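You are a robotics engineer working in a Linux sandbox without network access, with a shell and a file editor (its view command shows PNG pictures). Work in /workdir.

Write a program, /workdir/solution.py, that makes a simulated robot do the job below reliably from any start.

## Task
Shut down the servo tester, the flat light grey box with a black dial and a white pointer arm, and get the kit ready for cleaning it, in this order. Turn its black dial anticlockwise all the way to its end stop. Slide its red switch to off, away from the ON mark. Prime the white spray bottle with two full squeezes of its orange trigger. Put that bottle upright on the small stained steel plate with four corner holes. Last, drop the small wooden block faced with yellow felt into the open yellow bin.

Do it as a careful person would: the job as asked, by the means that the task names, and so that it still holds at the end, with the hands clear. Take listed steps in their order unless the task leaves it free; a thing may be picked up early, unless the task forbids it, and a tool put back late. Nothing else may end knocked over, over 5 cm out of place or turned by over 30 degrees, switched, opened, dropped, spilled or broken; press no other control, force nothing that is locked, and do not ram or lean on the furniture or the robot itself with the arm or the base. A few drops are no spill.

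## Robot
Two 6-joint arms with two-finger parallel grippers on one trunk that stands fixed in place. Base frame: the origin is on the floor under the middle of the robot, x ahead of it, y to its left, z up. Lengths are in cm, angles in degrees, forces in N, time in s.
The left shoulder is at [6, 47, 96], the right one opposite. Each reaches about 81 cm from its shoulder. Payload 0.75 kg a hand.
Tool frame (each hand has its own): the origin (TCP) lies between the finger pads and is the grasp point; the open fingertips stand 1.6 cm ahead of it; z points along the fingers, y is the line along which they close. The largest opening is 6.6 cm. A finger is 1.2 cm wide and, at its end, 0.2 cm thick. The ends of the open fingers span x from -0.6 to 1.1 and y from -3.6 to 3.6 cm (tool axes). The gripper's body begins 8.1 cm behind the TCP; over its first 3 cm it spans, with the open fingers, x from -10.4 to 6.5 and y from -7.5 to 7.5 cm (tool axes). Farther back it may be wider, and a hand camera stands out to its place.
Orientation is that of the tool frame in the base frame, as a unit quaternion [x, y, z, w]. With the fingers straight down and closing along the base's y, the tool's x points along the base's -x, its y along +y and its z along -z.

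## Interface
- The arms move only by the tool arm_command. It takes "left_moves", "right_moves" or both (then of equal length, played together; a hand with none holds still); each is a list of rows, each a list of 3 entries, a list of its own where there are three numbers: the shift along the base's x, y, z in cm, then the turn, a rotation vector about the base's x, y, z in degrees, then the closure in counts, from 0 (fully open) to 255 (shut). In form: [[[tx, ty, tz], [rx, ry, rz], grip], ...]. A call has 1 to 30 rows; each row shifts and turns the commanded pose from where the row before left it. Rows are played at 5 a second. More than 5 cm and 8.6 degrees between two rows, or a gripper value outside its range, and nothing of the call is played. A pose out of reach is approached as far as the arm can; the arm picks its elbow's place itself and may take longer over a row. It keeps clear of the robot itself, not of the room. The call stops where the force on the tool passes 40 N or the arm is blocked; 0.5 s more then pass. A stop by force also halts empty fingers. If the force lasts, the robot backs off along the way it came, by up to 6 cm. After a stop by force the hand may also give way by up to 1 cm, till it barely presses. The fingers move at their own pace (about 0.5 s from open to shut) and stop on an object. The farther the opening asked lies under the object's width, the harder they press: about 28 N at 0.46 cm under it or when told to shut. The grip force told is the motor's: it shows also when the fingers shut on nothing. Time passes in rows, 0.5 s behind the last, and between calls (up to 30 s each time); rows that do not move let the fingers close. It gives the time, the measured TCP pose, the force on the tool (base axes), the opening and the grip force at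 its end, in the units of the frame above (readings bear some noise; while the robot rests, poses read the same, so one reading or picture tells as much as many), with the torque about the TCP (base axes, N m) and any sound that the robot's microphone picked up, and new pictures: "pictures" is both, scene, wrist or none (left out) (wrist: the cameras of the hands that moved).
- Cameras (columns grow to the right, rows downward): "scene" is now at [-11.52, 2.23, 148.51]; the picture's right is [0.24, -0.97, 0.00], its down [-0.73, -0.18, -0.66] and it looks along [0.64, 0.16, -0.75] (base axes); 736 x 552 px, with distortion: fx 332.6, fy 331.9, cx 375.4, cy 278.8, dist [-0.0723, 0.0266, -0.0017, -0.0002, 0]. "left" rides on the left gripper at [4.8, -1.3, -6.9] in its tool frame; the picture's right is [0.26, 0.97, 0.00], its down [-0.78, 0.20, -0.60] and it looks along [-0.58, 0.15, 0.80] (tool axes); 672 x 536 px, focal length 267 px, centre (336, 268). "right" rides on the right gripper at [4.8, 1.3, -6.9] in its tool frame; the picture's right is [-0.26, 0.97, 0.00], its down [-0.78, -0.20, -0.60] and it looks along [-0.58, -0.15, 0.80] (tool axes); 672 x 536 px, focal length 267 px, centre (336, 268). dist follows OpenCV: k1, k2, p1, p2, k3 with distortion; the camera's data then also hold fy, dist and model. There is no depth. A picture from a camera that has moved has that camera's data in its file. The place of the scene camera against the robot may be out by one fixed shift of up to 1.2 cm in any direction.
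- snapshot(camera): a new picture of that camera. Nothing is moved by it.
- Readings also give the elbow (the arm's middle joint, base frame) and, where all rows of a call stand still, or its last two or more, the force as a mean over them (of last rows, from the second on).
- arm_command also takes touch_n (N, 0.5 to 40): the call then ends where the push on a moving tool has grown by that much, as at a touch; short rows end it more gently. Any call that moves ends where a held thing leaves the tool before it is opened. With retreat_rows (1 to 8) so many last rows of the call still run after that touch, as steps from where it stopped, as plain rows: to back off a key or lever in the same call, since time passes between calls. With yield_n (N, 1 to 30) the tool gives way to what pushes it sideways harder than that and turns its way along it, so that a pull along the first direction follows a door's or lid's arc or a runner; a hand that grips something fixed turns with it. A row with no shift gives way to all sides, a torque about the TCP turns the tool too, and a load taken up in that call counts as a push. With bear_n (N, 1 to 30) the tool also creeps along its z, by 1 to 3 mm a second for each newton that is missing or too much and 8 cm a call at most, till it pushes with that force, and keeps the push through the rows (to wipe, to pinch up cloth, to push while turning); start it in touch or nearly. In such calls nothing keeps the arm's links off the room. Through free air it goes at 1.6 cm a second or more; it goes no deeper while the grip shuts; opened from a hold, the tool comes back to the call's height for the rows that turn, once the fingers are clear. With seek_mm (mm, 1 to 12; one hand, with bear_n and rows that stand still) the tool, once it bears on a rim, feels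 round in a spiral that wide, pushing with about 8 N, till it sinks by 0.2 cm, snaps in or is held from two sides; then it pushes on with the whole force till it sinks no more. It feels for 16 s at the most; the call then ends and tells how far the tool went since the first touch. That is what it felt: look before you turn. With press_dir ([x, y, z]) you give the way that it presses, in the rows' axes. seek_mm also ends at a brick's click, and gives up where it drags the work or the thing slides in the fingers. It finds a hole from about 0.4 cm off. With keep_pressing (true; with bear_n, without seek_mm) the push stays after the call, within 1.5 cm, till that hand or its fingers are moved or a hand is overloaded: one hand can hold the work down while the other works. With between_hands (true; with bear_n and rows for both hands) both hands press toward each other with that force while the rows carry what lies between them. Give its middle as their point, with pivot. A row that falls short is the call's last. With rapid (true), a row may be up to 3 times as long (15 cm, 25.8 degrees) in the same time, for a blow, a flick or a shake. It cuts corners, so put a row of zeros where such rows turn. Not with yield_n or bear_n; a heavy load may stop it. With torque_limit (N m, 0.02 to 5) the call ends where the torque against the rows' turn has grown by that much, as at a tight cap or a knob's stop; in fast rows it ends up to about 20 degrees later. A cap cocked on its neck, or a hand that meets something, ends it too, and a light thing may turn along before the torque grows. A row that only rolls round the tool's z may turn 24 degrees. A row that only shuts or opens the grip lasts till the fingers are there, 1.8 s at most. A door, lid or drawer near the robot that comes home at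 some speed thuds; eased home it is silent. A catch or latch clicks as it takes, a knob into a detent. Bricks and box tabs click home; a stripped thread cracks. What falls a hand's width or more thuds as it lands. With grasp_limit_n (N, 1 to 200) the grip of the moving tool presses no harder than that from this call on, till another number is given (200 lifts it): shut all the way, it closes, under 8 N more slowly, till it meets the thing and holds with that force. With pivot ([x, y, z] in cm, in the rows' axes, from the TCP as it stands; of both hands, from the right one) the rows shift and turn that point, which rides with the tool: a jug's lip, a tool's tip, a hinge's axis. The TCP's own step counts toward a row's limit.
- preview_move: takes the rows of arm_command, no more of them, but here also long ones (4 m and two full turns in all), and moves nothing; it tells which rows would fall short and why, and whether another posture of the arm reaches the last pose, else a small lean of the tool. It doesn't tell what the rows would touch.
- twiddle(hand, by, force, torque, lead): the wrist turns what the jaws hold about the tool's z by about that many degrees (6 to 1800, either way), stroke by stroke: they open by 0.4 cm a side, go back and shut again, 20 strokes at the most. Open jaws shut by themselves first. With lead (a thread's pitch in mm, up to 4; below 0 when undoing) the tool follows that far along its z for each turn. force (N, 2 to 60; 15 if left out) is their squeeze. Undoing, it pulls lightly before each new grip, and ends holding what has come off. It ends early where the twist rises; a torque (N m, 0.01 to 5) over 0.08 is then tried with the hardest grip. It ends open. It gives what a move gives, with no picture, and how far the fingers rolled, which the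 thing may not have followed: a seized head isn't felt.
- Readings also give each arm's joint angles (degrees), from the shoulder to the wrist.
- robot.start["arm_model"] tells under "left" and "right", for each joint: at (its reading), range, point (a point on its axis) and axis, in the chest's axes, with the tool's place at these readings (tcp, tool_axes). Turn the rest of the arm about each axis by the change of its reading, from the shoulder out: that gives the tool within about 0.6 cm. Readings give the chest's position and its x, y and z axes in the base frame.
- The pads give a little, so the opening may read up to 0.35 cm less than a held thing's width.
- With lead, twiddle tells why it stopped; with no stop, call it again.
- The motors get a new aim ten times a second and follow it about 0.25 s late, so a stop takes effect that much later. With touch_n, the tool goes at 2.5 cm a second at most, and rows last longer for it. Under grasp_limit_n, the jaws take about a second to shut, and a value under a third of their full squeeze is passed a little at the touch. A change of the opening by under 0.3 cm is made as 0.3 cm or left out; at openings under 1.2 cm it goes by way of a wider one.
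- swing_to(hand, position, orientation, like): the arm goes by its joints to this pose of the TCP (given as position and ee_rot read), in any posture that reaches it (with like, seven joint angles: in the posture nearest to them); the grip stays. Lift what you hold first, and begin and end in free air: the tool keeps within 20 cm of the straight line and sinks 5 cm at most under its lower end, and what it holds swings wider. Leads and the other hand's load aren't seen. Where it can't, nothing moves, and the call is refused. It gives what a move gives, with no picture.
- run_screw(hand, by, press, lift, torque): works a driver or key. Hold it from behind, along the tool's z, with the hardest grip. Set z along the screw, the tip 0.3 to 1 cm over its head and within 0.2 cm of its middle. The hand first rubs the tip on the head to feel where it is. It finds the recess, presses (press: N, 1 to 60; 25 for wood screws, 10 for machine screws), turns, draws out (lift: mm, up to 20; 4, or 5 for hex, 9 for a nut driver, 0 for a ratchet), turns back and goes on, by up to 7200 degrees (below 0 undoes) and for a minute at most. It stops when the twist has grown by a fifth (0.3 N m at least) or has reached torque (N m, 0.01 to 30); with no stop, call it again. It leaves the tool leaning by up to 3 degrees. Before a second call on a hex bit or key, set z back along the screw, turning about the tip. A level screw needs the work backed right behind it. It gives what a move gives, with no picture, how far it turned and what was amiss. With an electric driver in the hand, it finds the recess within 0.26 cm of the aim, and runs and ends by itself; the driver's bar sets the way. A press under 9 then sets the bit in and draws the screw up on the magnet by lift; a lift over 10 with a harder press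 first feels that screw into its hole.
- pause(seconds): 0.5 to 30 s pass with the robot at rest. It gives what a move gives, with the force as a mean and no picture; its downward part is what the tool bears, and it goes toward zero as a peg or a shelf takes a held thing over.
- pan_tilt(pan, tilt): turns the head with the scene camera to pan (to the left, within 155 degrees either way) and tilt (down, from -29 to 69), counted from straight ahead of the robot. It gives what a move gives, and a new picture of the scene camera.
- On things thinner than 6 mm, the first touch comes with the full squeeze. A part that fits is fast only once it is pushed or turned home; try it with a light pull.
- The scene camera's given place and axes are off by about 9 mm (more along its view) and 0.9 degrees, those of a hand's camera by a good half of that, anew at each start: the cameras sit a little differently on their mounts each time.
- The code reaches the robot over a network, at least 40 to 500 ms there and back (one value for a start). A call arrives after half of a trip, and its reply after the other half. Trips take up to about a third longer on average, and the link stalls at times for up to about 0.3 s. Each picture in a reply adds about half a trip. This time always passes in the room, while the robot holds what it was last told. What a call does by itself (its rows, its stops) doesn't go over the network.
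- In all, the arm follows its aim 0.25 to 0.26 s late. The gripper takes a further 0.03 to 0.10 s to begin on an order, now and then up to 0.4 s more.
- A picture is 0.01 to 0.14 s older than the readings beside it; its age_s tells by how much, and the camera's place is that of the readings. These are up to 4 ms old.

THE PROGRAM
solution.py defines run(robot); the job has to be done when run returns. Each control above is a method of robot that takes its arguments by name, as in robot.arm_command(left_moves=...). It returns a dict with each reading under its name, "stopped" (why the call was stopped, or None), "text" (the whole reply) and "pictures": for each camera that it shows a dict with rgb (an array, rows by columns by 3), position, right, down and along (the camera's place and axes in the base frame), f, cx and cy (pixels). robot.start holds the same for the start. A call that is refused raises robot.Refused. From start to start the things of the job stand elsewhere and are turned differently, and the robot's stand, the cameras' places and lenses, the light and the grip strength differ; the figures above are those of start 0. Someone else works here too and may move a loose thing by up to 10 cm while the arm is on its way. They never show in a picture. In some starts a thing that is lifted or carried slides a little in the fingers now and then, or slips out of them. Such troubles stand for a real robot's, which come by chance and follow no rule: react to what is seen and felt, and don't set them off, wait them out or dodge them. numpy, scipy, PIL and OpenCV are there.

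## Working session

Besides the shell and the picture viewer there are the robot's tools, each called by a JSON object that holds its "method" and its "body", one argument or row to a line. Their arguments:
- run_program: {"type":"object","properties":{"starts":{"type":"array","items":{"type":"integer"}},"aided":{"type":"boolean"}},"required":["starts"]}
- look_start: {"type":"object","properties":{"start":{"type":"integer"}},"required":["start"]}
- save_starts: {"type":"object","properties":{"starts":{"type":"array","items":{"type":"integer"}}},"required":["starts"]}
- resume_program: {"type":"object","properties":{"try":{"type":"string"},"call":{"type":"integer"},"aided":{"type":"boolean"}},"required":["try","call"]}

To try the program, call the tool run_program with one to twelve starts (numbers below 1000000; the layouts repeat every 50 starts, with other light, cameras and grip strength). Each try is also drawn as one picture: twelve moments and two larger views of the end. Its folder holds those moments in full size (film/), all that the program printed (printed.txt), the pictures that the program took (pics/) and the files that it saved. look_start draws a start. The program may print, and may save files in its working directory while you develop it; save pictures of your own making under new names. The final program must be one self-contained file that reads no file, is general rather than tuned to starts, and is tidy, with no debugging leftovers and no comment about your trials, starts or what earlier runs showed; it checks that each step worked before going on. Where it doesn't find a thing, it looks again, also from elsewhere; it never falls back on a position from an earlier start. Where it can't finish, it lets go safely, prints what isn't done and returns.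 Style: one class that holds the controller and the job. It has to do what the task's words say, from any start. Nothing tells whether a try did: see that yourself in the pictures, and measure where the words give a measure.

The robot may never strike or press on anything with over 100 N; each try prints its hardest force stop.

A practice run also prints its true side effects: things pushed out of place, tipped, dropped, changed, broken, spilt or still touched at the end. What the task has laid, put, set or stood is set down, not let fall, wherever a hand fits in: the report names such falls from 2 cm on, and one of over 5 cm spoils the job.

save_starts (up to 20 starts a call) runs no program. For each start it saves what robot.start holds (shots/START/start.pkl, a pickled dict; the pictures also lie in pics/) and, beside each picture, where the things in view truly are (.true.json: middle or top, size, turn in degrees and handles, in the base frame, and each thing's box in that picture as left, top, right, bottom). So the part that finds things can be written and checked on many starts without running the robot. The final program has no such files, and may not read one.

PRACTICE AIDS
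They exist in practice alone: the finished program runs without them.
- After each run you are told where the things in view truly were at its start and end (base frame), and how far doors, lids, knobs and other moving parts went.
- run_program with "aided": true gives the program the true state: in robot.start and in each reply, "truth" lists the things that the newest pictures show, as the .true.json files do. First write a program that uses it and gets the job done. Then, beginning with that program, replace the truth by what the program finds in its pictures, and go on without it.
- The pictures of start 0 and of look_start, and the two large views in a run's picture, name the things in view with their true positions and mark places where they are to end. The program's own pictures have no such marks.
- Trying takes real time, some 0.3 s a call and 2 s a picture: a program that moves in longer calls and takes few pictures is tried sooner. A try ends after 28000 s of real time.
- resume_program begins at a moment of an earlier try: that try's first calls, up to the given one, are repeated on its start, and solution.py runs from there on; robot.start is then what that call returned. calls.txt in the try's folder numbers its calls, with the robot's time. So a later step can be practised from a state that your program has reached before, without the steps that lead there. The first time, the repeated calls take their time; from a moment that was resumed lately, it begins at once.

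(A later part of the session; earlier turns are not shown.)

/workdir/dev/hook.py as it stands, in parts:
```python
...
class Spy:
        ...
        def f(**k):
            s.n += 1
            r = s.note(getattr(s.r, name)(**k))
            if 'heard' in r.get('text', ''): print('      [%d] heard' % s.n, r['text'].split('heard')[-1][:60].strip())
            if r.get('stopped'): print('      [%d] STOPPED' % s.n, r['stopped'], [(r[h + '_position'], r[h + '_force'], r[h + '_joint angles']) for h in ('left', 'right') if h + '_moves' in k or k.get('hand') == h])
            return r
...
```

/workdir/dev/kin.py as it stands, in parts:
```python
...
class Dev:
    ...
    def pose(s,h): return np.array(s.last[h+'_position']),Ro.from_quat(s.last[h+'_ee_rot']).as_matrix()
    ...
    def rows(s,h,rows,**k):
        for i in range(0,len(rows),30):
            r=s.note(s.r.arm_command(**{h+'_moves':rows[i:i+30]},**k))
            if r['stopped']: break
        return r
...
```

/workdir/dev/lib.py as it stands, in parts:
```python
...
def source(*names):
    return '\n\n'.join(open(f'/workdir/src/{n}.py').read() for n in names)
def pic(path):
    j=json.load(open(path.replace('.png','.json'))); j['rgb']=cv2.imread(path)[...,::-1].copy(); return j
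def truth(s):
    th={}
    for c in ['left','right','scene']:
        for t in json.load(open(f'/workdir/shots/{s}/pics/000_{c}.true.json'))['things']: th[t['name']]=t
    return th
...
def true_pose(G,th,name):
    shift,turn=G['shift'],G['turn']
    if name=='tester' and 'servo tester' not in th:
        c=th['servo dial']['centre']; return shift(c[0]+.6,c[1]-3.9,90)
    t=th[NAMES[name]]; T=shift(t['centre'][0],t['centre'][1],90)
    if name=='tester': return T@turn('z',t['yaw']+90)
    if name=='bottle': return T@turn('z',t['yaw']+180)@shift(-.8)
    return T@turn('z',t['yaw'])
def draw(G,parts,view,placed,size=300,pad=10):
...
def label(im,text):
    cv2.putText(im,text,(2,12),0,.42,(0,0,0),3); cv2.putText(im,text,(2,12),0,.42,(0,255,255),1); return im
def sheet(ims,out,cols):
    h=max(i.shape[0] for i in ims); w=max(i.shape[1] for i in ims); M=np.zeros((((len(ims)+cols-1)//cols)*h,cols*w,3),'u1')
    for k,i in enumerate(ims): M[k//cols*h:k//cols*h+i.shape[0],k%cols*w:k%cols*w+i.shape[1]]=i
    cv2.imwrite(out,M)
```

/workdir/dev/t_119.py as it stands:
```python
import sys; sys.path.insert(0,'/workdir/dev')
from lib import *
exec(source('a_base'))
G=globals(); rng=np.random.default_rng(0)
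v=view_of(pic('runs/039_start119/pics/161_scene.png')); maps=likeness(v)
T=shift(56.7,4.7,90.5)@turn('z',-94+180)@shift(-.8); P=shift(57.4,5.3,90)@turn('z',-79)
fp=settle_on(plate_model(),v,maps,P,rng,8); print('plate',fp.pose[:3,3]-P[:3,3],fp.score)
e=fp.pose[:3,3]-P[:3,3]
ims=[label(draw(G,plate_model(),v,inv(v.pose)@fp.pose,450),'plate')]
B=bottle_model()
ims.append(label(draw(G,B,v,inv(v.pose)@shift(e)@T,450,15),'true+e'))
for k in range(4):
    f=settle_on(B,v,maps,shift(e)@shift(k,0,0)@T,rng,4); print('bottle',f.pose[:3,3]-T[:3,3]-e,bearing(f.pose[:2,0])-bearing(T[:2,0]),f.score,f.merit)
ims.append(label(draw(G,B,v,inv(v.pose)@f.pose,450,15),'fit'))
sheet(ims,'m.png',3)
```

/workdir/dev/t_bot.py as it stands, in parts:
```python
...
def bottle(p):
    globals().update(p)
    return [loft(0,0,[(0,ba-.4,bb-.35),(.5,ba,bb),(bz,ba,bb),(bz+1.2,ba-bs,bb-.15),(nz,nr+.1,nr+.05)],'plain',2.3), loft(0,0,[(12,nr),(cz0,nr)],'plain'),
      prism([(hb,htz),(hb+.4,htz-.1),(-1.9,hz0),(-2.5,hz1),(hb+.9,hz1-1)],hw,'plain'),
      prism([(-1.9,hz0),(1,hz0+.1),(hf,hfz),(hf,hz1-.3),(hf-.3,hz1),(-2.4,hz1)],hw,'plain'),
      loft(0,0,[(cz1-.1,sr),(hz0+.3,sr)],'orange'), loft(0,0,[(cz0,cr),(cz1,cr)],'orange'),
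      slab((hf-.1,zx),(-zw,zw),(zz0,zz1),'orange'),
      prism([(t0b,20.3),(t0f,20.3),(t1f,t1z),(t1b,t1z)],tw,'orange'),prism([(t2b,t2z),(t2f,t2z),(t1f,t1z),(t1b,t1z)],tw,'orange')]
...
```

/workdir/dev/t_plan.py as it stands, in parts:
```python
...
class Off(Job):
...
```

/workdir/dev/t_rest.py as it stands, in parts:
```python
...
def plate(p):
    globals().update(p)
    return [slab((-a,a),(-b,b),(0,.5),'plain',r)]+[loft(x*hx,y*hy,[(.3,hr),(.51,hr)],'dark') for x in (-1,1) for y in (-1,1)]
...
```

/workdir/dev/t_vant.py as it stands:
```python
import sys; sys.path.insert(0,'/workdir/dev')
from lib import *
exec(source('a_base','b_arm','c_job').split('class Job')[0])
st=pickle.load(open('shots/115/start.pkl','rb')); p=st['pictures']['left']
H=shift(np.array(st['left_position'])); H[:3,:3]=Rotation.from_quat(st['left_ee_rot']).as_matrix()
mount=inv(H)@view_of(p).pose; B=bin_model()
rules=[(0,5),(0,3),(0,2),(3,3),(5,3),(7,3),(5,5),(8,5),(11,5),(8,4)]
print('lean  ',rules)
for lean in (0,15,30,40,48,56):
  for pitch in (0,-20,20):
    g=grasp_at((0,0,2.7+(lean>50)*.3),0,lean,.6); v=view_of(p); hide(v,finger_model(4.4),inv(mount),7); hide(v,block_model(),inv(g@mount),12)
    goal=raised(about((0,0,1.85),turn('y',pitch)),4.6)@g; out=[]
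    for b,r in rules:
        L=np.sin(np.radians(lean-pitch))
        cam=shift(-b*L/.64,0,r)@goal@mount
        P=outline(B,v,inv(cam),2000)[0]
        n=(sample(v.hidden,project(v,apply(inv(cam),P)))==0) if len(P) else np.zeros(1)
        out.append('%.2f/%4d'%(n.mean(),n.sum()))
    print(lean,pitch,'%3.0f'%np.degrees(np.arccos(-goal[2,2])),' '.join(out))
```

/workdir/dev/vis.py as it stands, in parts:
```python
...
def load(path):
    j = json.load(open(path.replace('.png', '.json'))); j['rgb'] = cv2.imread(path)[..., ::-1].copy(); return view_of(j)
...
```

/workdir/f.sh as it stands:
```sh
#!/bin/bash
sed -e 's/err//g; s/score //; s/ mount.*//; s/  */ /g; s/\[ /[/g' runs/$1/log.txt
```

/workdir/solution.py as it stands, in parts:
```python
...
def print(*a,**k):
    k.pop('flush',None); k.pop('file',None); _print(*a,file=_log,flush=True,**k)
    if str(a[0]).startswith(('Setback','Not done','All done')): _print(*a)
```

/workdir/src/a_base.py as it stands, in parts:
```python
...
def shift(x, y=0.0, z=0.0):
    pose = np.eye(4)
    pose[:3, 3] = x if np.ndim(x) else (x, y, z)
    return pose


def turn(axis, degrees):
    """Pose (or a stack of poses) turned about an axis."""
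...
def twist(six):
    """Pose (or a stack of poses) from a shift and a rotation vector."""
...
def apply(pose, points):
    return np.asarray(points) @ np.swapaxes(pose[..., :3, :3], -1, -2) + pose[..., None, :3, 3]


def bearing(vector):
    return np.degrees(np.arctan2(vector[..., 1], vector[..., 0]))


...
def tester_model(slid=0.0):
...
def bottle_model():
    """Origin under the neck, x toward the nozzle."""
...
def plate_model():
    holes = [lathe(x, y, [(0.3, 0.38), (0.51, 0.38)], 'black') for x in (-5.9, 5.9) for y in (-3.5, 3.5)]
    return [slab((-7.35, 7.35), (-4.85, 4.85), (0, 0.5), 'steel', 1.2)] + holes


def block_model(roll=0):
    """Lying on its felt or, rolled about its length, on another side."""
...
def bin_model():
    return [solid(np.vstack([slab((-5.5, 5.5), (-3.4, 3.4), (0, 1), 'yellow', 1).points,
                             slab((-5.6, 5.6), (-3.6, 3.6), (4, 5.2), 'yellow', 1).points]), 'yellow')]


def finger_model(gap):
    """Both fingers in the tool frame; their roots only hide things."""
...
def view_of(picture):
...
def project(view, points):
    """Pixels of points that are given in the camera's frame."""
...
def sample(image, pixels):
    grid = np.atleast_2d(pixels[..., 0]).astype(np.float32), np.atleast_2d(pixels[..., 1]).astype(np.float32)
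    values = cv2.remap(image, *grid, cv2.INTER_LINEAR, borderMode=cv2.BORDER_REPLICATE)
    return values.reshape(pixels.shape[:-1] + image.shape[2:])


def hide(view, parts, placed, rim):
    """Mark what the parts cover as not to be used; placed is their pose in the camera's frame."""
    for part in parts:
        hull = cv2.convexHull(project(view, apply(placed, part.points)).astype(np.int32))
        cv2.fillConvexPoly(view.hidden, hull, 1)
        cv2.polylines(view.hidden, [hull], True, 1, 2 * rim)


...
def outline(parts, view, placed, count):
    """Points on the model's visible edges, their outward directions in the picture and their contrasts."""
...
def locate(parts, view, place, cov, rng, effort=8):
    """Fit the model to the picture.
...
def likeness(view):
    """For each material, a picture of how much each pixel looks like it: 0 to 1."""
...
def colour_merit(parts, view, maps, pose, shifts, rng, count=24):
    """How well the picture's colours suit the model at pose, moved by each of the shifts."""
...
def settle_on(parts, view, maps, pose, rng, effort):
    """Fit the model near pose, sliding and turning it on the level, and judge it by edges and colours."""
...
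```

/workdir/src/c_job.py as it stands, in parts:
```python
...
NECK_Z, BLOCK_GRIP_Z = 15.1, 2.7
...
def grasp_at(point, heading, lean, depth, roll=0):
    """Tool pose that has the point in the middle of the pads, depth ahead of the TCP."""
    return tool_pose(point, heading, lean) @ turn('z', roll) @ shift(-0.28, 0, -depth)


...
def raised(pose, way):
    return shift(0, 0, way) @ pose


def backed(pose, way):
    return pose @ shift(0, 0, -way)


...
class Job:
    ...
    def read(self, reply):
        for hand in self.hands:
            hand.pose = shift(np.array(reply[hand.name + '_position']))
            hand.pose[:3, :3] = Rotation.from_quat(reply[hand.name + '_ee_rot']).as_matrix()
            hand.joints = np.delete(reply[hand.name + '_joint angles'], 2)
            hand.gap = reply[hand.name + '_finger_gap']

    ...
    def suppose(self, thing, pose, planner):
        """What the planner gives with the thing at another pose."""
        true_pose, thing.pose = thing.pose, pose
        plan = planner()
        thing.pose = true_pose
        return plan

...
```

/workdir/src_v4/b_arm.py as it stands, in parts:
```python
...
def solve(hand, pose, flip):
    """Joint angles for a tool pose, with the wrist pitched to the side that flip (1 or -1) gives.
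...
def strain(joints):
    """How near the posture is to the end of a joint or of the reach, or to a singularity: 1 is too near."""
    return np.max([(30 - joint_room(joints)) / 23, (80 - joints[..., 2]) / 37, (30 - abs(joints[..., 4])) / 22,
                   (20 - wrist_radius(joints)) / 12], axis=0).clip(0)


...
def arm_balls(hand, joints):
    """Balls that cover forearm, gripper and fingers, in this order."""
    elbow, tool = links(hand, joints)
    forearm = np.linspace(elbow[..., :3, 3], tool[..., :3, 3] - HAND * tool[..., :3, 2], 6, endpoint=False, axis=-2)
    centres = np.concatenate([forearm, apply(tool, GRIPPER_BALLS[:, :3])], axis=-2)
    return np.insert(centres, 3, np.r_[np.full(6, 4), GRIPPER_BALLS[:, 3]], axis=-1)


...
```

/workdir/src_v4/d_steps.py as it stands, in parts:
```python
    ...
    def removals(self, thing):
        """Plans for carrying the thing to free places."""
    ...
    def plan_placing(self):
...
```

```bash
cd /workdir && cat > dev/t_depth.py <<'E'
import sys; sys.path.insert(0,'/workdir/dev')
from lib import *
exec(source('a_base','b_arm')); G=globals(); rng=np.random.default_rng(0)
models=dict(bottle=bottle_model(),block=block_model(),bin=bin_model(),tester=tester_model(),plate=plate_model())
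def settle4(parts, view, maps, pose, rng, effort, sd):
    ray=(pose-view.pose)[:3,3]
    def moved(state):
        return shift(pose[:3,3])@twist(state[...,:3]@np.eye(6)[[0,1,5]])@shift(-pose[:3,3])@pose
    def seen_at(state): return twist(state[...,3:]*np.r_[ray,0,0,0]/100)@moved(state)
    fit=locate(parts,view,lambda s:inv(view.pose)@seen_at(s),np.diag([1.2,1.2,14,sd])**2,rng,effort)
    fit.pose=moved(fit.state)
    colour=colour_merit(parts,view,maps,seen_at(fit.state),np.zeros((1,3)),rng,40*effort)[0]
    fit.merit=fit.score*colour*min(1,fit.seen/.5); return fit
R=[]
for s in map(int,sys.argv[2:]):
    st=pickle.load(open(f'shots/{s}/start.pkl','rb')); v=view_of(st['pictures']['scene'])
    for h,sd in (('left',-1),('right',1)):
        B=arm_balls(Record(side=sd),np.delete(st[h+'_joint angles'],2)); X=apply(inv(v.pose),B[:,:3])
        for u,x,b in zip(project(v,X),X,B): cv2.circle(v.hidden,tuple(u.astype(int).tolist()),int((b[3]+1)*v.focus[0]/x[2]),1,-1)
    th=truth(s); maps=likeness(v); row={}
    for n,parts in models.items():
        try: T=true_pose(G,th,n)
        except KeyError: continue
        seeds=[shift(x,y)@T for x in (-2.5,0,2.5) for y in (-1.5,1.5)]
        a=max((settle_on(parts,v,maps,P,rng,2) for P in seeds),key=lambda f:f.merit); a=settle_on(parts,v,maps,a.pose,rng,4)
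        b=max((settle4(parts,v,maps,P,rng,2,2.5) for P in seeds),key=lambda f:f.merit); b=settle4(parts,v,maps,b.pose,rng,4,2.5)
        row[n]=[*(a.pose-T)[:2,3],a.merit,*(b.pose-T)[:2,3],b.merit,b.state[3],b.seen]
    R.append((s,row))
pickle.dump(R,open(sys.argv[1],'wb'))
E
export OMP_NUM_THREADS=1; python dev/t_depth.py /tmp/d1.pkl $(seq 0 29) & python dev/t_depth.py /tmp/d2.pkl $(seq 100 129) $(seq 150 159); wait
cat > dev/t_depth2.py <<'E'
import pickle,numpy as np
np.set_printoptions(linewidth=200,suppress=True,precision=2)
R=pickle.load(open('/tmp/d1.pkl','rb'))+pickle.load(open('/tmp/d2.pkl','rb'))
for n in ('bottle','block','bin','tester','plate'):
    A=np.array([r[n] for s,r in R if n in r and r[n][7]>.8]); print(n,len(A),'merit3',np.percentile(A[:,2],[5,20,50]),'merit4',np.percentile(A[:,5],[5,20,50]),'depth mean %.1f sd %.1f'%(A[:,6].mean(),A[:,6].std()))
for a,b in (('bottle','plate'),('bottle','block'),('plate','block'),('bin','block')):
    S=[(s,np.array(r[a]),np.array(r[b])) for s,r in R if a in r and b in r and min(r[a][7],r[b][7])>.8 and min(r[a][5],r[b][5])>.17]
    D3=np.array([x[:2]-y[:2] for s,x,y in S]); D4=np.array([x[3:5]-y[3:5] for s,x,y in S])
    print(a,b,len(S),'3dof',D3.mean(0),D3.std(0),np.sort(np.linalg.norm(D3,axis=1))[-4:],'4dof',D4.mean(0),D4.std(0),np.sort(np.linalg.norm(D4,axis=1))[-4:])
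for s,r in R[30:50]: print(s,' '.join('%5.1f'%r[n][6] if n in r and r[n][7]>.8 else '    -' for n in ('bottle','block','bin','tester','plate')))
E
python dev/t_depth2.py
```

```text
bottle 54 merit3 [0.21 0.29 0.34] merit4 [0.22 0.3  0.35] depth mean -0.0 sd 1.0
block 63 merit3 [0.45 0.51 0.59] merit4 [0.46 0.52 0.61] depth mean 0.4 sd 0.4
bin 57 merit3 [0.34 0.38 0.43] merit4 [0.39 0.47 0.55] depth mean 1.7 sd 0.9
tester 55 merit3 [0.2  0.25 0.27] merit4 [0.23 0.26 0.28] depth mean 0.6 sd 0.7
plate 57 merit3 [0.2  0.26 0.31] merit4 [0.2  0.27 0.32] depth mean -0.7 sd 0.7
bottle plate 43 3dof [ 0.08 -0.37] [0.65 0.51] [1.58 1.6  1.69 1.7 ] 4dof [ 0.18 -0.33] [0.61 0.46] [1.54 1.57 1.61 1.66]
bottle block 48 3dof [ 0.07 -0.35] [0.79 0.49] [1.68 1.75 2.42 2.48] 4dof [ 0.12 -0.35] [0.73 0.47] [1.43 1.76 2.34 2.43]
plate block 55 3dof [0.04 0.02] [0.35 0.27] [0.8  0.9  0.97 1.26] 4dof [-0.04 -0.03] [0.34 0.25] [0.78 0.8  1.   1.26]
bin block 57 3dof [-0.31  0.09] [0.55 0.46] [1.26 1.55 1.57 1.82] 4dof [-0.2   0.16] [0.48 0.41] [1.19 1.49 1.6  1.77]
100     -   0.6   1.9     -     -
101  -0.7   0.3   1.8   0.4  -2.2
102  -0.1   0.3   1.8   0.3  -0.5
103  -1.8  -0.3   1.2  -0.2  -0.1
104  -0.6  -0.1   1.5   1.1  -1.6
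105  -2.0  -0.5     -  -0.4     -
106  -0.0   0.9   0.5     -  -0.7
107   2.1   1.1   0.3   1.0  -0.2
108   1.1   0.5   2.2   1.0   0.0
109     -   0.6   1.9     -  -0.2
110   1.1   0.3     -   0.9     -
111  -0.4   0.3   2.6     -  -0.1
112   0.8   0.7   2.9  -0.2  -0.7
113   0.1     -     -     -     -
114  -0.3   0.6   2.8   1.6   0.3
115     -   0.2   2.4     -  -1.6
116  -0.6   0.3     -  -0.3     -
117   0.6   0.5   0.5     -  -0.3
118   0.8   0.9     -   1.9   0.1
119  -2.3  -0.6  -0.8  -0.3  -0.3
```

```bash
cd /workdir && rm -f m.png && python - <<'E'
s=open('dev/t_depth.py').read()
f=s[s.index('def settle4'):s.index('R=[]')].replace("fit.pose=moved(fit.state)","fit.pose=moved(fit.state); fit.at=seen_at(fit.state)")
t=open('dev/t_119.py').read()
t=t[:t.index('for k in range(4)')]+f+'''
for sd in (2.5,5):
  for k in range(4):
    f=settle4(B,v,maps,shift(e)@shift(k,0,0)@T,rng,4,sd); print(sd,'bottle',f.pose[:3,3]-T[:3,3]-e,f.state[3].round(1),round(bearing(f.pose[:2,0])-bearing(T[:2,0])),f.score.round(2),f.merit.round(2))
ims.append(label(draw(G,B,v,inv(v.pose)@f.at,450,15),'fit'))
for n,m,X in (('plate',plate_model(),P),('block',block_model(),shift(43.8,23.4,90)@turn('z',24)),('bin',bin_model(),shift(46.8,36.6,90)@turn('z',56)),('tester',tester_model(1),shift(52.6,-25.4,90)@turn('z',2))):
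    f=settle4(m,v,maps,shift(e)@X,rng,8,5); print(n,f.pose[:3,3]-X[:3,3],f.state[3].round(1),f.score.round(2))
sheet(ims,'m.png',3)
'''
open('dev/t_119b.py','w').write(t)
E
OMP_NUM_THREADS=1 python dev/t_119b.py; cat runs/039_start115/pics/203_left.json; cat shots/115/pics/000_left.json
```

```text
plate [1.94 1.57 0.  ] 0.4704646533265115
2.5 bottle [ 1.41 -0.31  0.  ] -3.2 1 0.56 0.32
2.5 bottle [ 1.51 -0.3   0.  ] -3.1 2 0.57 0.32
2.5 bottle [ 1.6  -0.29  0.  ] -3.1 2 0.56 0.32
2.5 bottle [ 1.7  -0.28  0.  ] -3.1 2 0.56 0.31
5 bottle [ 1.33 -0.35  0.  ] -3.9 2 0.59 0.33
5 bottle [ 1.45 -0.33  0.  ] -3.7 2 0.59 0.33
5 bottle [ 1.55 -0.31  0.  ] -3.6 2 0.58 0.34
5 bottle [ 1.65 -0.3   0.  ] -3.6 2 0.57 0.34
plate [2.45 1.26 0.  ] -6.2 0.58
block [1.65 2.31 0.  ] -2.3 0.78
bin [1.5  3.05 0.  ] -1.5 0.81
tester [ 2.71 -0.67  0.  ] -4.1 0.52
{"position": [38.77, 19.43, 105.46], "right": [-0.6187, 0.7677, -0.1669], "down": [0.106, 0.2921, 0.9505], "along": [0.7785, 0.5703, -0.2621], "f": 267.1, "cx": 336.0, "cy": 268.0, "age_s": 0.035}{"position": [25.26, 45.6, 123.27], "right": [-0.2587, 0.966, 0.0031], "down": [0.7812, 0.2074, 0.5888], "along": [0.5681, 0.1547, -0.8083], "f": 267.1, "cx": 336.0, "cy": 268.0, "age_s": 0.045}
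```

View /workdir/m.png

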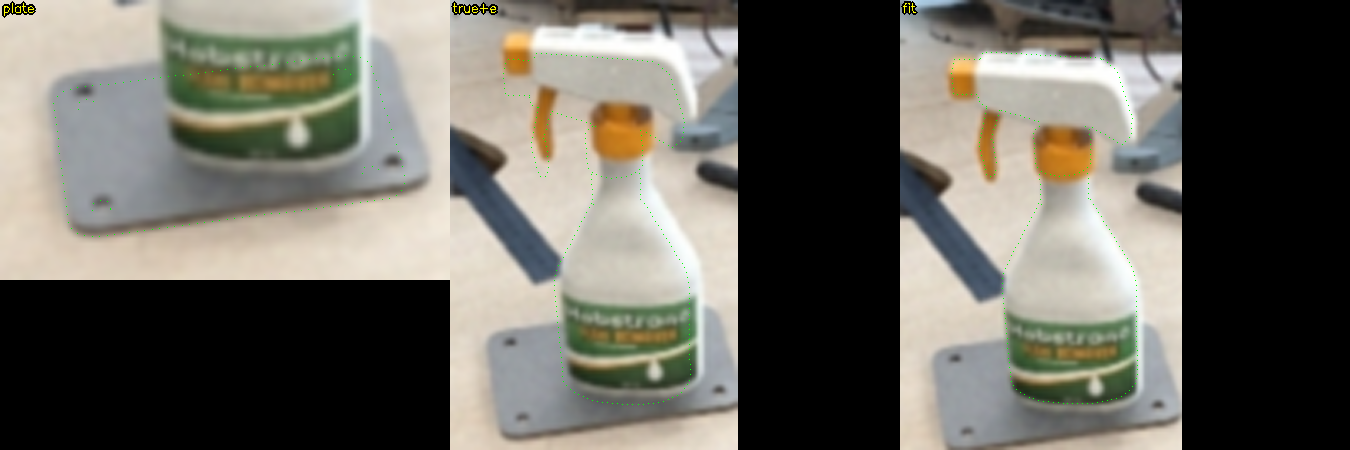

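```bash
cd /workdir && rm -f m.png && cat > dev/t_vant2.py <<'E'
exec(open('dev/t_vant.py').read().split('rules=')[0]); G=globals()
v=view_of(pic('runs/039_start115/pics/203_left.png'))
g=grasp_at((0,0,2.7),0,40,.6); hide(v,finger_model(4.4),inv(mount),7); hide(v,block_model(),inv(g@mount),12)
X=shift(45.6,24.5,90)@turn('z',26)
im=draw(G,B,v,inv(v.pose)@X,600,900); print(mount.round(2)); cv2.imwrite('m.png',im)
P=outline(B,v,inv(v.pose)@X,2000)[0]; print((sample(v.hidden,project(v,apply(inv(v.pose)@X,P)))==0).mean())
E
OMP_NUM_THREADS=1 python dev/t_vant2.py
```

```text
[[ 0.26 -0.78 -0.57  4.88]
 [ 0.97  0.21  0.15 -1.34]
 [-0.   -0.6   0.8  -6.89]
 [ 0.    0.    0.    1.  ]]
0.36597938144329895
```

View /workdir/m.png

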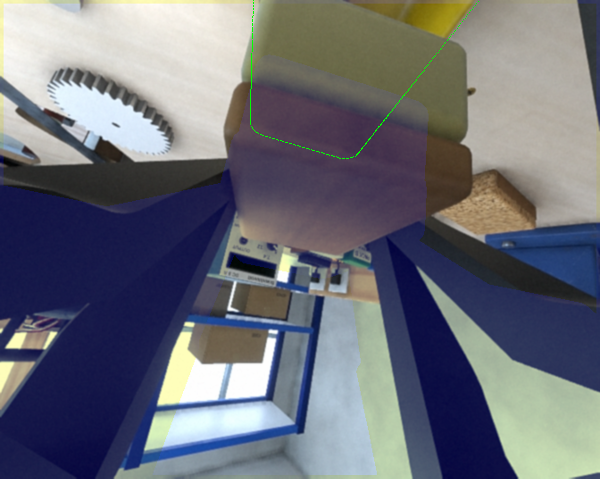

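```bash
cd /workdir && ./f.sh 039_start124 | cut -c1-230 | grep "survey\|Setback\|==\|plan\|ROOM\|MOVED bottle.*101\.[27\3]\] yaw\|MOVED block" | sed -n '4,48p'; echo; ./f.sh 039_start122 | cut -c1-200 | grep -B12 -A3 "Setback" | grep -v " look "
```

```text
 53.4 [31] == slide the switch to off
 53.4 [32] survey 1.2s bottle 0.64 (0.4 -0.7 0.0 y-0 t0) block 0.62 (0.8 -0.5 0.0 y0 t0) bin 0.58 (1.5 -0.6 0.0 y1 t0) tester 0.39 (0.2 -0.7 0.0 y-1 t0) plate 0.42 (0.4 -0.7 0.0 y-1 t0)
 53.4 [32] plan tester right flip 1 cost 0.66 heading -0 lean 24 [24. 19. 67. -10. 72. 25.] goal [62. -36.]
 86.2 [55] == prime the bottle
 86.2 [56] survey 1.5s bottle 0.64 (0.6 -0.6 0.0 y-0 t0) block 0.60 (1.0 -0.4 0.0 y-0 t0) bin 0.57 (1.6 -0.6 0.0 y4 t0) tester 0.40 (0.5 -0.6 0.0 y-0 t0) plate 0.48 (0.7 -0.6 0.0 y-1 t0)
 86.2 [56] plan bottle right flip 1 cost 0.40 heading 12 lean 88 [40. 21. 98. -130. 38. 138.] goal 
 [81] MOVED bottle [69.4 -12.4 101.5] > [69.6 -13.2 101.2] yaw 103.0 > 103.0 0
135.8 [92] == put the bottle on the plate
135.8 [93] survey 1.2s bottle 0.66 (0.7 -0.6 0.0 y-0 t0) block 0.61 (1.0 -0.4 0.0 y-0 t0) bin 0.56 (1.5 -0.6 0.0 y6 t0) tester 0.38 (0.6 -0.7 0.0 y-0 t0) plate 0.47 (0.7 -0.6 0.0 y-1 t0)
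135.8 [94] survey 1.2s bottle 0.65 (0.7 -0.6 0.0 y-0 t0) block 0.58 (1.0 -0.4 0.0 y-0 t0) bin 0.55 (1.4 -0.7 0.0 y6 t0) tester 0.39 (0.6 -0.7 0.0 y-0 t0) plate 0.43 (0.7 -0.6 0.0 y-1 t0)
135.8 [94] ROOM False 26s
Setback (put the bottle on the plate): no hand gets at it
135.8 [94] == put the bottle on the plate
135.8 [95] survey 1.8s bottle 0.65 (0.7 -0.6 0.0 y0 t0) block 0.60 (1.0 -0.4 0.0 y-0 t0) bin 0.53 (1.4 -0.6 0.0 y7 t0) tester 0.40 (0.6 -0.7 0.0 y-0 t0) plate 0.46 (0.7 -0.6 0.0 y-1 t0)
135.8 [96] survey 1.2s bottle 0.65 (0.7 -0.6 0.0 y0 t0) block 0.60 (1.0 -0.4 0.0 y-0 t0) bin 0.57 (1.4 -0.6 0.0 y7 t0) tester 0.39 (0.6 -0.7 0.0 y-0 t0) plate 0.44 (0.7 -0.6 0.0 y-1 t0)
135.8 [96] ROOM False 28s
Setback (put the bottle on the plate): no hand gets at it
135.8 [96] == put the bottle on the plate
135.8 [97] survey 1.3s bottle 0.65 (0.7 -0.6 0.0 y-0 t0) block 0.59 (1.0 -0.4 0.0 y-0 t0) bin 0.57 (1.4 -0.6 0.0 y7 t0) tester 0.37 (0.6 -0.7 0.0 y-0 t0) plate 0.45 (0.7 -0.6 0.0 y-1 t0)
135.8 [98] survey 1.3s bottle 0.64 (0.7 -0.6 0.0 y-0 t0) block 0.60 (1.0 -0.4 0.0 y-0 t0) bin 0.56 (1.5 -0.6 0.0 y7 t0) tester 0.41 (0.6 -0.7 0.0 y-0 t0) plate 0.44 (0.7 -0.6 0.0 y-1 t0)
135.8 [98] ROOM False 31s
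Setback (put the bottle on the plate): no hand gets at it
135.8 [98] == put the bottle on the plate
135.8 [99] survey 1.5s bottle 0.63 (0.7 -0.6 0.0 y-0 t0) block 0.58 (1.0 -0.4 0.0 y-0 t0) bin 0.56 (1.4 -0.6 0.0 y7 t0) tester 0.37 (0.6 -0.7 0.0 y-0 t0) plate 0.43 (0.7 -0.6 0.0 y-1 t0)
135.8 [100] survey 1.2s bottle 0.64 (0.7 -0.6 0.0 y-0 t0) block 0.60 (1.0 -0.4 0.0 y-0 t0) bin 0.56 (1.4 -0.7 0.0 y7 t0) tester 0.39 (0.6 -0.7 0.0 y-0 t0) plate 0.42 (0.7 -0.6 0.0 y-1 t0)
135.8 [100] ROOM False 32s
Setback (put the bottle on the plate): no hand gets at it
135.8 [100] == put the bottle on the plate
135.8 [101] survey 1.4s bottle 0.65 (0.7 -0.6 0.0 y-0 t0) block 0.60 (1.0 -0.4 0.0 y-0 t0) bin 0.54 (1.4 -0.7 0.0 y7 t0) tester 0.38 (0.6 -0.7 0.0 y-0 t0) plate 0.45 (0.7 -0.6 0.0 y-1 t0)
135.8 [102] survey 1.4s bottle 0.63 (0.7 -0.6 0.0 y-0 t0) block 0.60 (1.0 -0.4 0.0 y-0 t0) bin 0.56 (1.4 -0.6 0.0 y7 t0) tester 0.39 (0.6 -0.7 0.0 y-0 t0) plate 0.47 (0.7 -0.6 0.0 y-1 t0)
135.8 [102] ROOM False 33s
Setback (put the bottle on the plate): no hand gets at it
135.8 [102] == put the bottle on the plate
135.8 [103] survey 1.3s bottle 0.65 (0.7 -0.6 0.0 y-0 t0) block 0.61 (1.0 -0.4 0.0 y-1 t0) bin 0.55 (1.4 -0.7 0.0 y7 t0) tester 0.42 (0.6 -0.7 0.0 y-0 t0) plate 0.46 (0.7 -0.6 0.0 y-1 t0)
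135.8 [104] survey 1.3s bottle 0.62 (0.7 -0.6 0.0 y-0 t0) block 0.61 (1.0 -0.4 0.0 y-0 t0) bin 0.55 (1.4 -0.6 0.0 y6 t0) tester 0.41 (0.6 -0.7 0.0 y-0 t0) plate 0.45 (0.7 -0.6 0.0 y-1 t0)
135.8 [104] plan bottle right flip 1 cost 3.25 heading 13 lean 88 [39. 21. 99. -134. 38. 142.] goal [56. 10.]
 [125] MOVED bottle [55. 9.6 102.5] > [54.9 9.6 101.3] yaw 128.0 > 129.0 4
338.8 [126] ROOM True 9s
358.5 [141] == put the bottle on the plate
358.5 [142] survey 0.8s bottle 0.46 (1.0 -0.4 0.0 y-1 t0) block 0.62 (1.0 -0.3 0.0 y-0 t0) bin 0.56 (1.4 -0.6 0.0 y6 t0) tester 0.37 (0.5 -0.6 0.0 y-0 t0) plate 0.34 (0.8 -0.7 0.0 y-1 t0)
358.5 [143] survey 1.2s bottle 0.43 (1.0 -0.4 0.0 y-1 t0) block 0.61 (1.0 -0.3 0.0 y-0 t0) bin 0.53 (1.4 -0.6 0.0 y7 t0) tester 0.38 (0.6 -0.6 0.0 y-0 t0) plate 0.33 (0.8 -0.7 0.0 y-1 t0)
358.5 [143] plan block right flip 1 cost 4.38 heading 77 lean 56 [25. 29. 76. 58. 50. -81.] goal [56. -2.]
 [157] MOVED block [55.6 0.4 91.9] > [55.4 0.4 94.1] yaw 84.0 > 84.0 0
 [158] MOVED block [55.4 0.4 94.1] > [54.9 -1.8 94.5] yaw 84.0 > 93.0 0
 [160] MOVED block [54.9 -1.7 94.6] > [54.9 -1.3 93.5] yaw 93.0 > 95.0 4

 88.8 [56] plan bottle right flip -1 cost 4.58 heading 12 lean 88 [59. 28. 88. 70. -51. -57.] goal [57. -6.]
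115.9 [73] closed in, miss [-0.05 -0.06 0.02] [-0.2 0.3 -0.1] true [59.8 -0.8 101.2] yaw 1.0 tilt 0
118.9 [75] pinch gap 2.74
 [76] MOVED bottle [59.7 -0.6 101.3] > [59.8 -0.1 103.4] yaw 2.0 > 2.0 1
120.5 [76] carried, miss [0.15 0.52 -0.28] [0.51 0.48 0.07] q [48.4 47.6] F [-9.6, -10.5, -7.7]
120.5 [76] lifted 2.2 gap 2.74
 [77] MOVED bottle [59.8 -0.1 103.4] > [59.9 0.1 104.9] yaw 2.0 > 2.0 1
122.0 [77] carried, miss [0.13 0.22 0.01] [0. 0.01 0.16] q [48.7 44. ] F [-10.5, -11.5, -8.9]
122.0 [77] lifted 3.8 gap 2.74
Setback (prime the bottle): no way to carry it there
122.0 [77] lifted 3.8 gap 2.74
 [78] MOVED bottle [59.9 0.1 104.9] > [60.3 -0.6 103.7] yaw 2.0 > 1.0 1
124.3 [78] carried, miss [0.59 0.06 0.06] [-0.29 0.27 -0.41] q [48.4 47. ] F [8.3, 9.5, -1.3]
```

```bash
cd /workdir && cat dev/t_plan.py; ./f.sh 039_start124 | cut -c1-200 | grep "Setback\|==\|plan\|ROOM" | tail -14;  ./f.sh 039_start122 | cut -c1-200 | grep "Setback\|==\|plan\|ROOM" | tail -18
```

```text
import sys; sys.path.insert(0,'/workdir/dev')
from lib import *
exec(source('a_base','b_arm','c_job')+'\n'+source('d_steps'))
G=globals()
class Off(Job):
    def __init__(s,n,seed):
        st=pickle.load(open(f'shots/{n}/start.pkl','rb'))
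        s.calibrate=lambda *a:None
        super().__init__(Record(start=st)); th=truth(n); s.rng=np.random.default_rng(seed)
        for t in s.things: t.pose=true_pose(G,th,t.name); t.merit=1
        s.seed=seed; s.out=[]
    def jog(s,t):
        for _ in range(100 if s.seed else 0):
            old=t.pose; t.pose=shift(*s.rng.uniform(-7,7,2))@old@turn('z',s.rng.uniform(-20,20))
            c=np.insert(apply(t.pose,np.vstack([p.points for p in t.parts])),3,1,axis=1)
            if t.pose[0,3]>s.tester.pose[0,3]-9 and distance(c,[o for o in s.things if o is not t])>0: break
            t.pose=old
    def is_bare(s,p):
        t=s.tester.pose[:3,3]
        return (p[...,0]>t[0]-13)&(p[...,0]<t[0]+11)&(p[...,1]>t[1])&(p[...,1]<t[1]+78)
    def transfer(s,plan):
        a=plan.thing.pose[:2,3]; plan.thing.pose=plan.stations[-1]
        s.out.append('{%s %s %.1f h%.0f %.0f,%.0f>%.0f,%.0f}'%(plan.thing.name,plan.hand.name[0],plan.cost,wrap(bearing(plan.grasp[:2,1])-90,180),*a,*plan.thing.pose[:2,3]))
    def go(s):
        for name,planner,movers in (('dial',s.plan_dial,[s.bottle]),('sw',s.plan_switch,[s.bottle]),('trig',s.plan_trigger,[s.bottle]),
             ('plate',s.plan_placing,[s.bottle,s.block]),('bin',s.plan_drop,[s.block])):
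            if name=='trig': s.jog(s.bottle)
            if name=='bin': s.jog(s.block)
            s.make_room(planner,*movers); p=planner()
            if not p: s.out.append(name+' FAIL'); continue
            if name=='plate':
                if s.make_room(lambda:s.suppose(s.bottle,p.stations[-1],s.plan_drop),s.block): p=planner()
                s.bottle.pose=p.stations[-1]
            s.out.append('%s %s %.1f'%(name,p.hand.name[0],p.cost))
        return ' '.join(s.out)
if __name__=='__main__':
    seed=int(sys.argv[1])
    for n in [int(a) for a in sys.argv[2:]] or range(30):
        t=time.time(); print(n,Off(n,seed*100+n if seed else 0).go(),'%.0fs'%(time.time()-t),flush=True)
338.8 [126] ROOM True 9s
358.5 [141] == put the bottle on the plate
358.5 [143] plan block right flip 1 cost 4.38 heading 77 lean 56 [25. 29. 76. 58. 50. -81.] goal [56. -2.]
407.8 [163] ROOM True 21s
413.6 [166] == put the bottle on the plate
413.6 [168] ROOM False 18s
413.6 [168] plan bottle left flip -1 cost 1.20 heading -28 lean 88 [47. 3. 127. 30. -42. -22.] goal [66. 4.]
482.5 [203] == put the bottle on the plate
482.5 [205] == drop the block into the bin
482.5 [207] plan block left flip 1 cost 5.13 heading -65 lean 56 [31. 22. 88. 58. 33. -73.] goal [56. 7.]
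531.5 [233] ROOM True 13s
537.3 [236] == drop the block into the bin
537.3 [238] plan block left flip 1 cost 1.56 heading -61 lean 40 [28. 20. 79. 27. 50. -45.] goal [61. 31.]
576.7 [266] == see that the bottle still stands on the plate
 48.1 [27] plan tester right flip 1 cost 0.56 heading 1 lean 24 [33. 16. 71. -13. 73. 35.] goal [58. -30.]
 88.8 [55] == prime the bottle
 88.8 [56] plan bottle right flip -1 cost 4.58 heading 12 lean 88 [59. 28. 88. 70. -51. -57.] goal [57. -6.]
Setback (prime the bottle): no way to carry it there
145.5 [92] == prime the bottle
145.5 [93] plan bottle left flip 1 cost 5.82 heading -8 lean 88 [61. 31. 84. -105. 56. 118.] goal [54. -2.]
188.6 [120] ROOM True 5s
207.0 [133] == prime the bottle
207.0 [134] plan bottle left flip 1 cost 0.30 heading -81 lean 88 [23. 26. 91. 103. 61. -119.] goal 
265.2 [177] == put the bottle on the plate
265.2 [179] plan bottle left flip 1 cost 2.48 heading -81 lean 88 [23. 27. 90. 103. 61. -120.] goal [62. 12.]
321.2 [215] == put the bottle on the plate
321.2 [217] == drop the block into the bin
321.2 [219] plan block left flip 1 cost 3.32 heading -75 lean 48 [17. 12. 97. 51. 55. -83.] goal [52. 20.]
393.4 [244] ROOM True 35s
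400.4 [248] == drop the block into the bin
400.4 [250] plan block left flip 1 cost 1.05 heading 6 lean 40 [50. 10. 93. -39. 59. 71.] goal [54. 34.]
449.5 [284] == see that the bottle still stands on the plate
```

```bash
cd /workdir && cat > dev/t_124.py <<'E'
import sys; sys.path.insert(0,'/workdir/dev')
exec(open('dev/t_plan.py').read().split("if __name__")[0])
s=Off(124,0)
s.bottle.pose=shift(69.6,-13.2,90)@turn('z',283)@shift(-.8)
for t in s.things: t.pose=shift(.7,-.6)@t.pose
def detail(goal):
    start=s.bottle.pose; rows=[]
    for heading,lean in product(range(-90,91,15),(60,75,88)):
      for ch in range(-120,121,20):
        g=grasp_at((0,0,NECK_Z),heading,lean,.2); e=shift(goal)@turn('z',bearing(start[:2,0])+ch)
        keys=np.array([start,raised(start,2.5),raised(e,2.5),e])@g; keys=np.concatenate([[backed(keys[0],12)],keys,[backed(keys[-1],8)]])
        for h,fl in product(s.hands,(1,-1)):
            q=solve(h,keys,fl); rows.append((strain(q).max(),h.name,fl,heading,lean,ch,strain(q).round(2),q[1,1].round(),q[-2,1].round()))
    for r in sorted(rows,key=lambda r:r[0])[:4]: print(r)
for d in ((0,0),(-1.5,0),(-1,-2)):
    print(d); detail(s.plate.pose[:3,3]+[*d,.5])
print(s.plan_placing())
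v=view_of(pic(sorted(glob.glob('runs/039_start124/pics/*scene.png'))[7])); v.pose=shift(0,0)@v.pose
maps=likeness(v); del Off.is_bare; s.bench=Record(view=v,likeness=maps['bench'])
f=settle_on(s.bottle.parts,v,maps,s.bottle.pose,s.rng,8); e=(s.bottle.pose-f.pose)[:3,3]; print(e); v.pose=shift(e)@v.pose
t=time.time(); n=0; ok=[]
for first in s.removals(s.bottle):
    n+=1
    if first:
        second=s.suppose(s.bottle,first.stations[-1],s.plan_placing); ok.append((*first.stations[-1][:2,3].round(),round(first.cost,1),second and round(second.cost,1)))
print(n,len(ok),time.time()-t); print([tuple(float(x) if x is not None else None for x in o) for o in ok][:40])
E
OMP_NUM_THREADS=1 python dev/t_124.py; rm -f m.png; cp $(ls runs/039_start124/pics/*scene.png | sed -n 8p) m.png
```

```text
(0, 0)
(np.float64(1.392786795494222), 'right', 1, 75, 88, 40, array([0.  , 0.77, 0.84, 1.39, 1.25, 1.08]), np.float64(49.0), np.float64(57.0))
(np.float64(1.392786795494222), 'right', -1, 75, 88, 40, array([0.  , 0.77, 0.84, 1.39, 1.25, 0.54]), np.float64(49.0), np.float64(57.0))
(np.float64(1.4620073648152492), 'right', 1, 90, 88, 20, array([0.  , 0.43, 0.49, 1.46, 1.3 , 0.44]), np.float64(42.0), np.float64(58.0))
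(np.float64(1.4620073648152492), 'right', -1, 90, 88, 20, array([0.  , 0.43, 0.49, 1.46, 1.3 , 0.44]), np.float64(42.0), np.float64(58.0))
(-1.5, 0)
(np.float64(1.1523546257698445), 'right', 1, 90, 88, 20, array([0.  , 0.43, 0.49, 1.15, 1.05, 0.35]), np.float64(42.0), np.float64(53.0))
(np.float64(1.1523546257698445), 'right', -1, 90, 88, 20, array([0.  , 0.43, 0.49, 1.15, 1.05, 0.35]), np.float64(42.0), np.float64(53.0))
(np.float64(1.1838137819794052), 'right', 1, 75, 88, 40, array([0.  , 0.77, 0.84, 1.18, 1.13, 0.98]), np.float64(49.0), np.float64(53.0))
(np.float64(1.1838137819794052), 'right', -1, 75, 88, 40, array([0.  , 0.77, 0.84, 1.18, 1.13, 0.46]), np.float64(49.0), np.float64(53.0))
(-1, -2)
(np.float64(0.9595091863121729), 'right', 1, 90, 88, 20, array([0.  , 0.43, 0.49, 0.96, 0.89, 0.43]), np.float64(42.0), np.float64(50.0))
(np.float64(0.9595091863121729), 'right', -1, 90, 88, 20, array([0.  , 0.43, 0.49, 0.96, 0.89, 0.33]), np.float64(42.0), np.float64(50.0))
(np.float64(1.0665290842892272), 'right', 1, 90, 88, 40, array([0.  , 0.43, 0.49, 1.07, 0.97, 0.09]), np.float64(42.0), np.float64(52.0))
(np.float64(1.0665290842892272), 'right', -1, 90, 88, 40, array([0.  , 0.43, 0.49, 1.07, 0.97, 0.09]), np.float64(42.0), np.float64(52.0))
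None
[-0.12  0.65  0.  ]
700 78 4.788002967834473
[(57.0, -14.0, 7.2, None), (78.0, -36.0, 3.7, None), (81.0, -29.0, 7.2, None), (69.0, -20.0, 1.7, None), (62.0, -12.0, 2.5, None), (66.0, -10.0, 7.5, None), (58.0, -14.0, 3.0, None), (75.0, -32.0, 3.1, None), (66.0, -11.0, 10.2, None), (76.0, -38.0, 11.1, None), (64.0, -20.0, 6.5, None), (63.0, -16.0, 3.0, None), (76.0, -34.0, 4.4, None), (76.0, -35.0, 2.9, None), (60.0, -20.0, 3.2, None), (76.0, -38.0, 2.9, None), (75.0, -36.0, 3.7, None), (57.0, -12.0, 6.7, None), (63.0, -11.0, 4.0, None), (70.0, -12.0, 1.4, None), (57.0, -20.0, 7.5, None), (75.0, -36.0, 2.9, None), (56.0, -14.0, 10.0, None), (58.0, -20.0, 11.7, None), (78.0, -28.0, 5.1, None), (78.0, -38.0, 8.9, None), (60.0, -20.0, 2.7, None), (63.0, -16.0, 8.0, None), (62.0, -18.0, 2.5, None), (68.0, -18.0, 2.5, None), (80.0, -32.0, 4.9, None), (69.0, -12.0, 2.3, None), (78.0, -29.0, 3.0, None), (75.0, -34.0, 2.5, None), (58.0, -17.0, 7.4, None), (69.0, -17.0, 3.6, None), (69.0, -20.0, 1.6, None), (78.0, -34.0, 9.0, None), (76.0, -38.0, 3.3, None), (63.0, -17.0, 3.4, None)]
```

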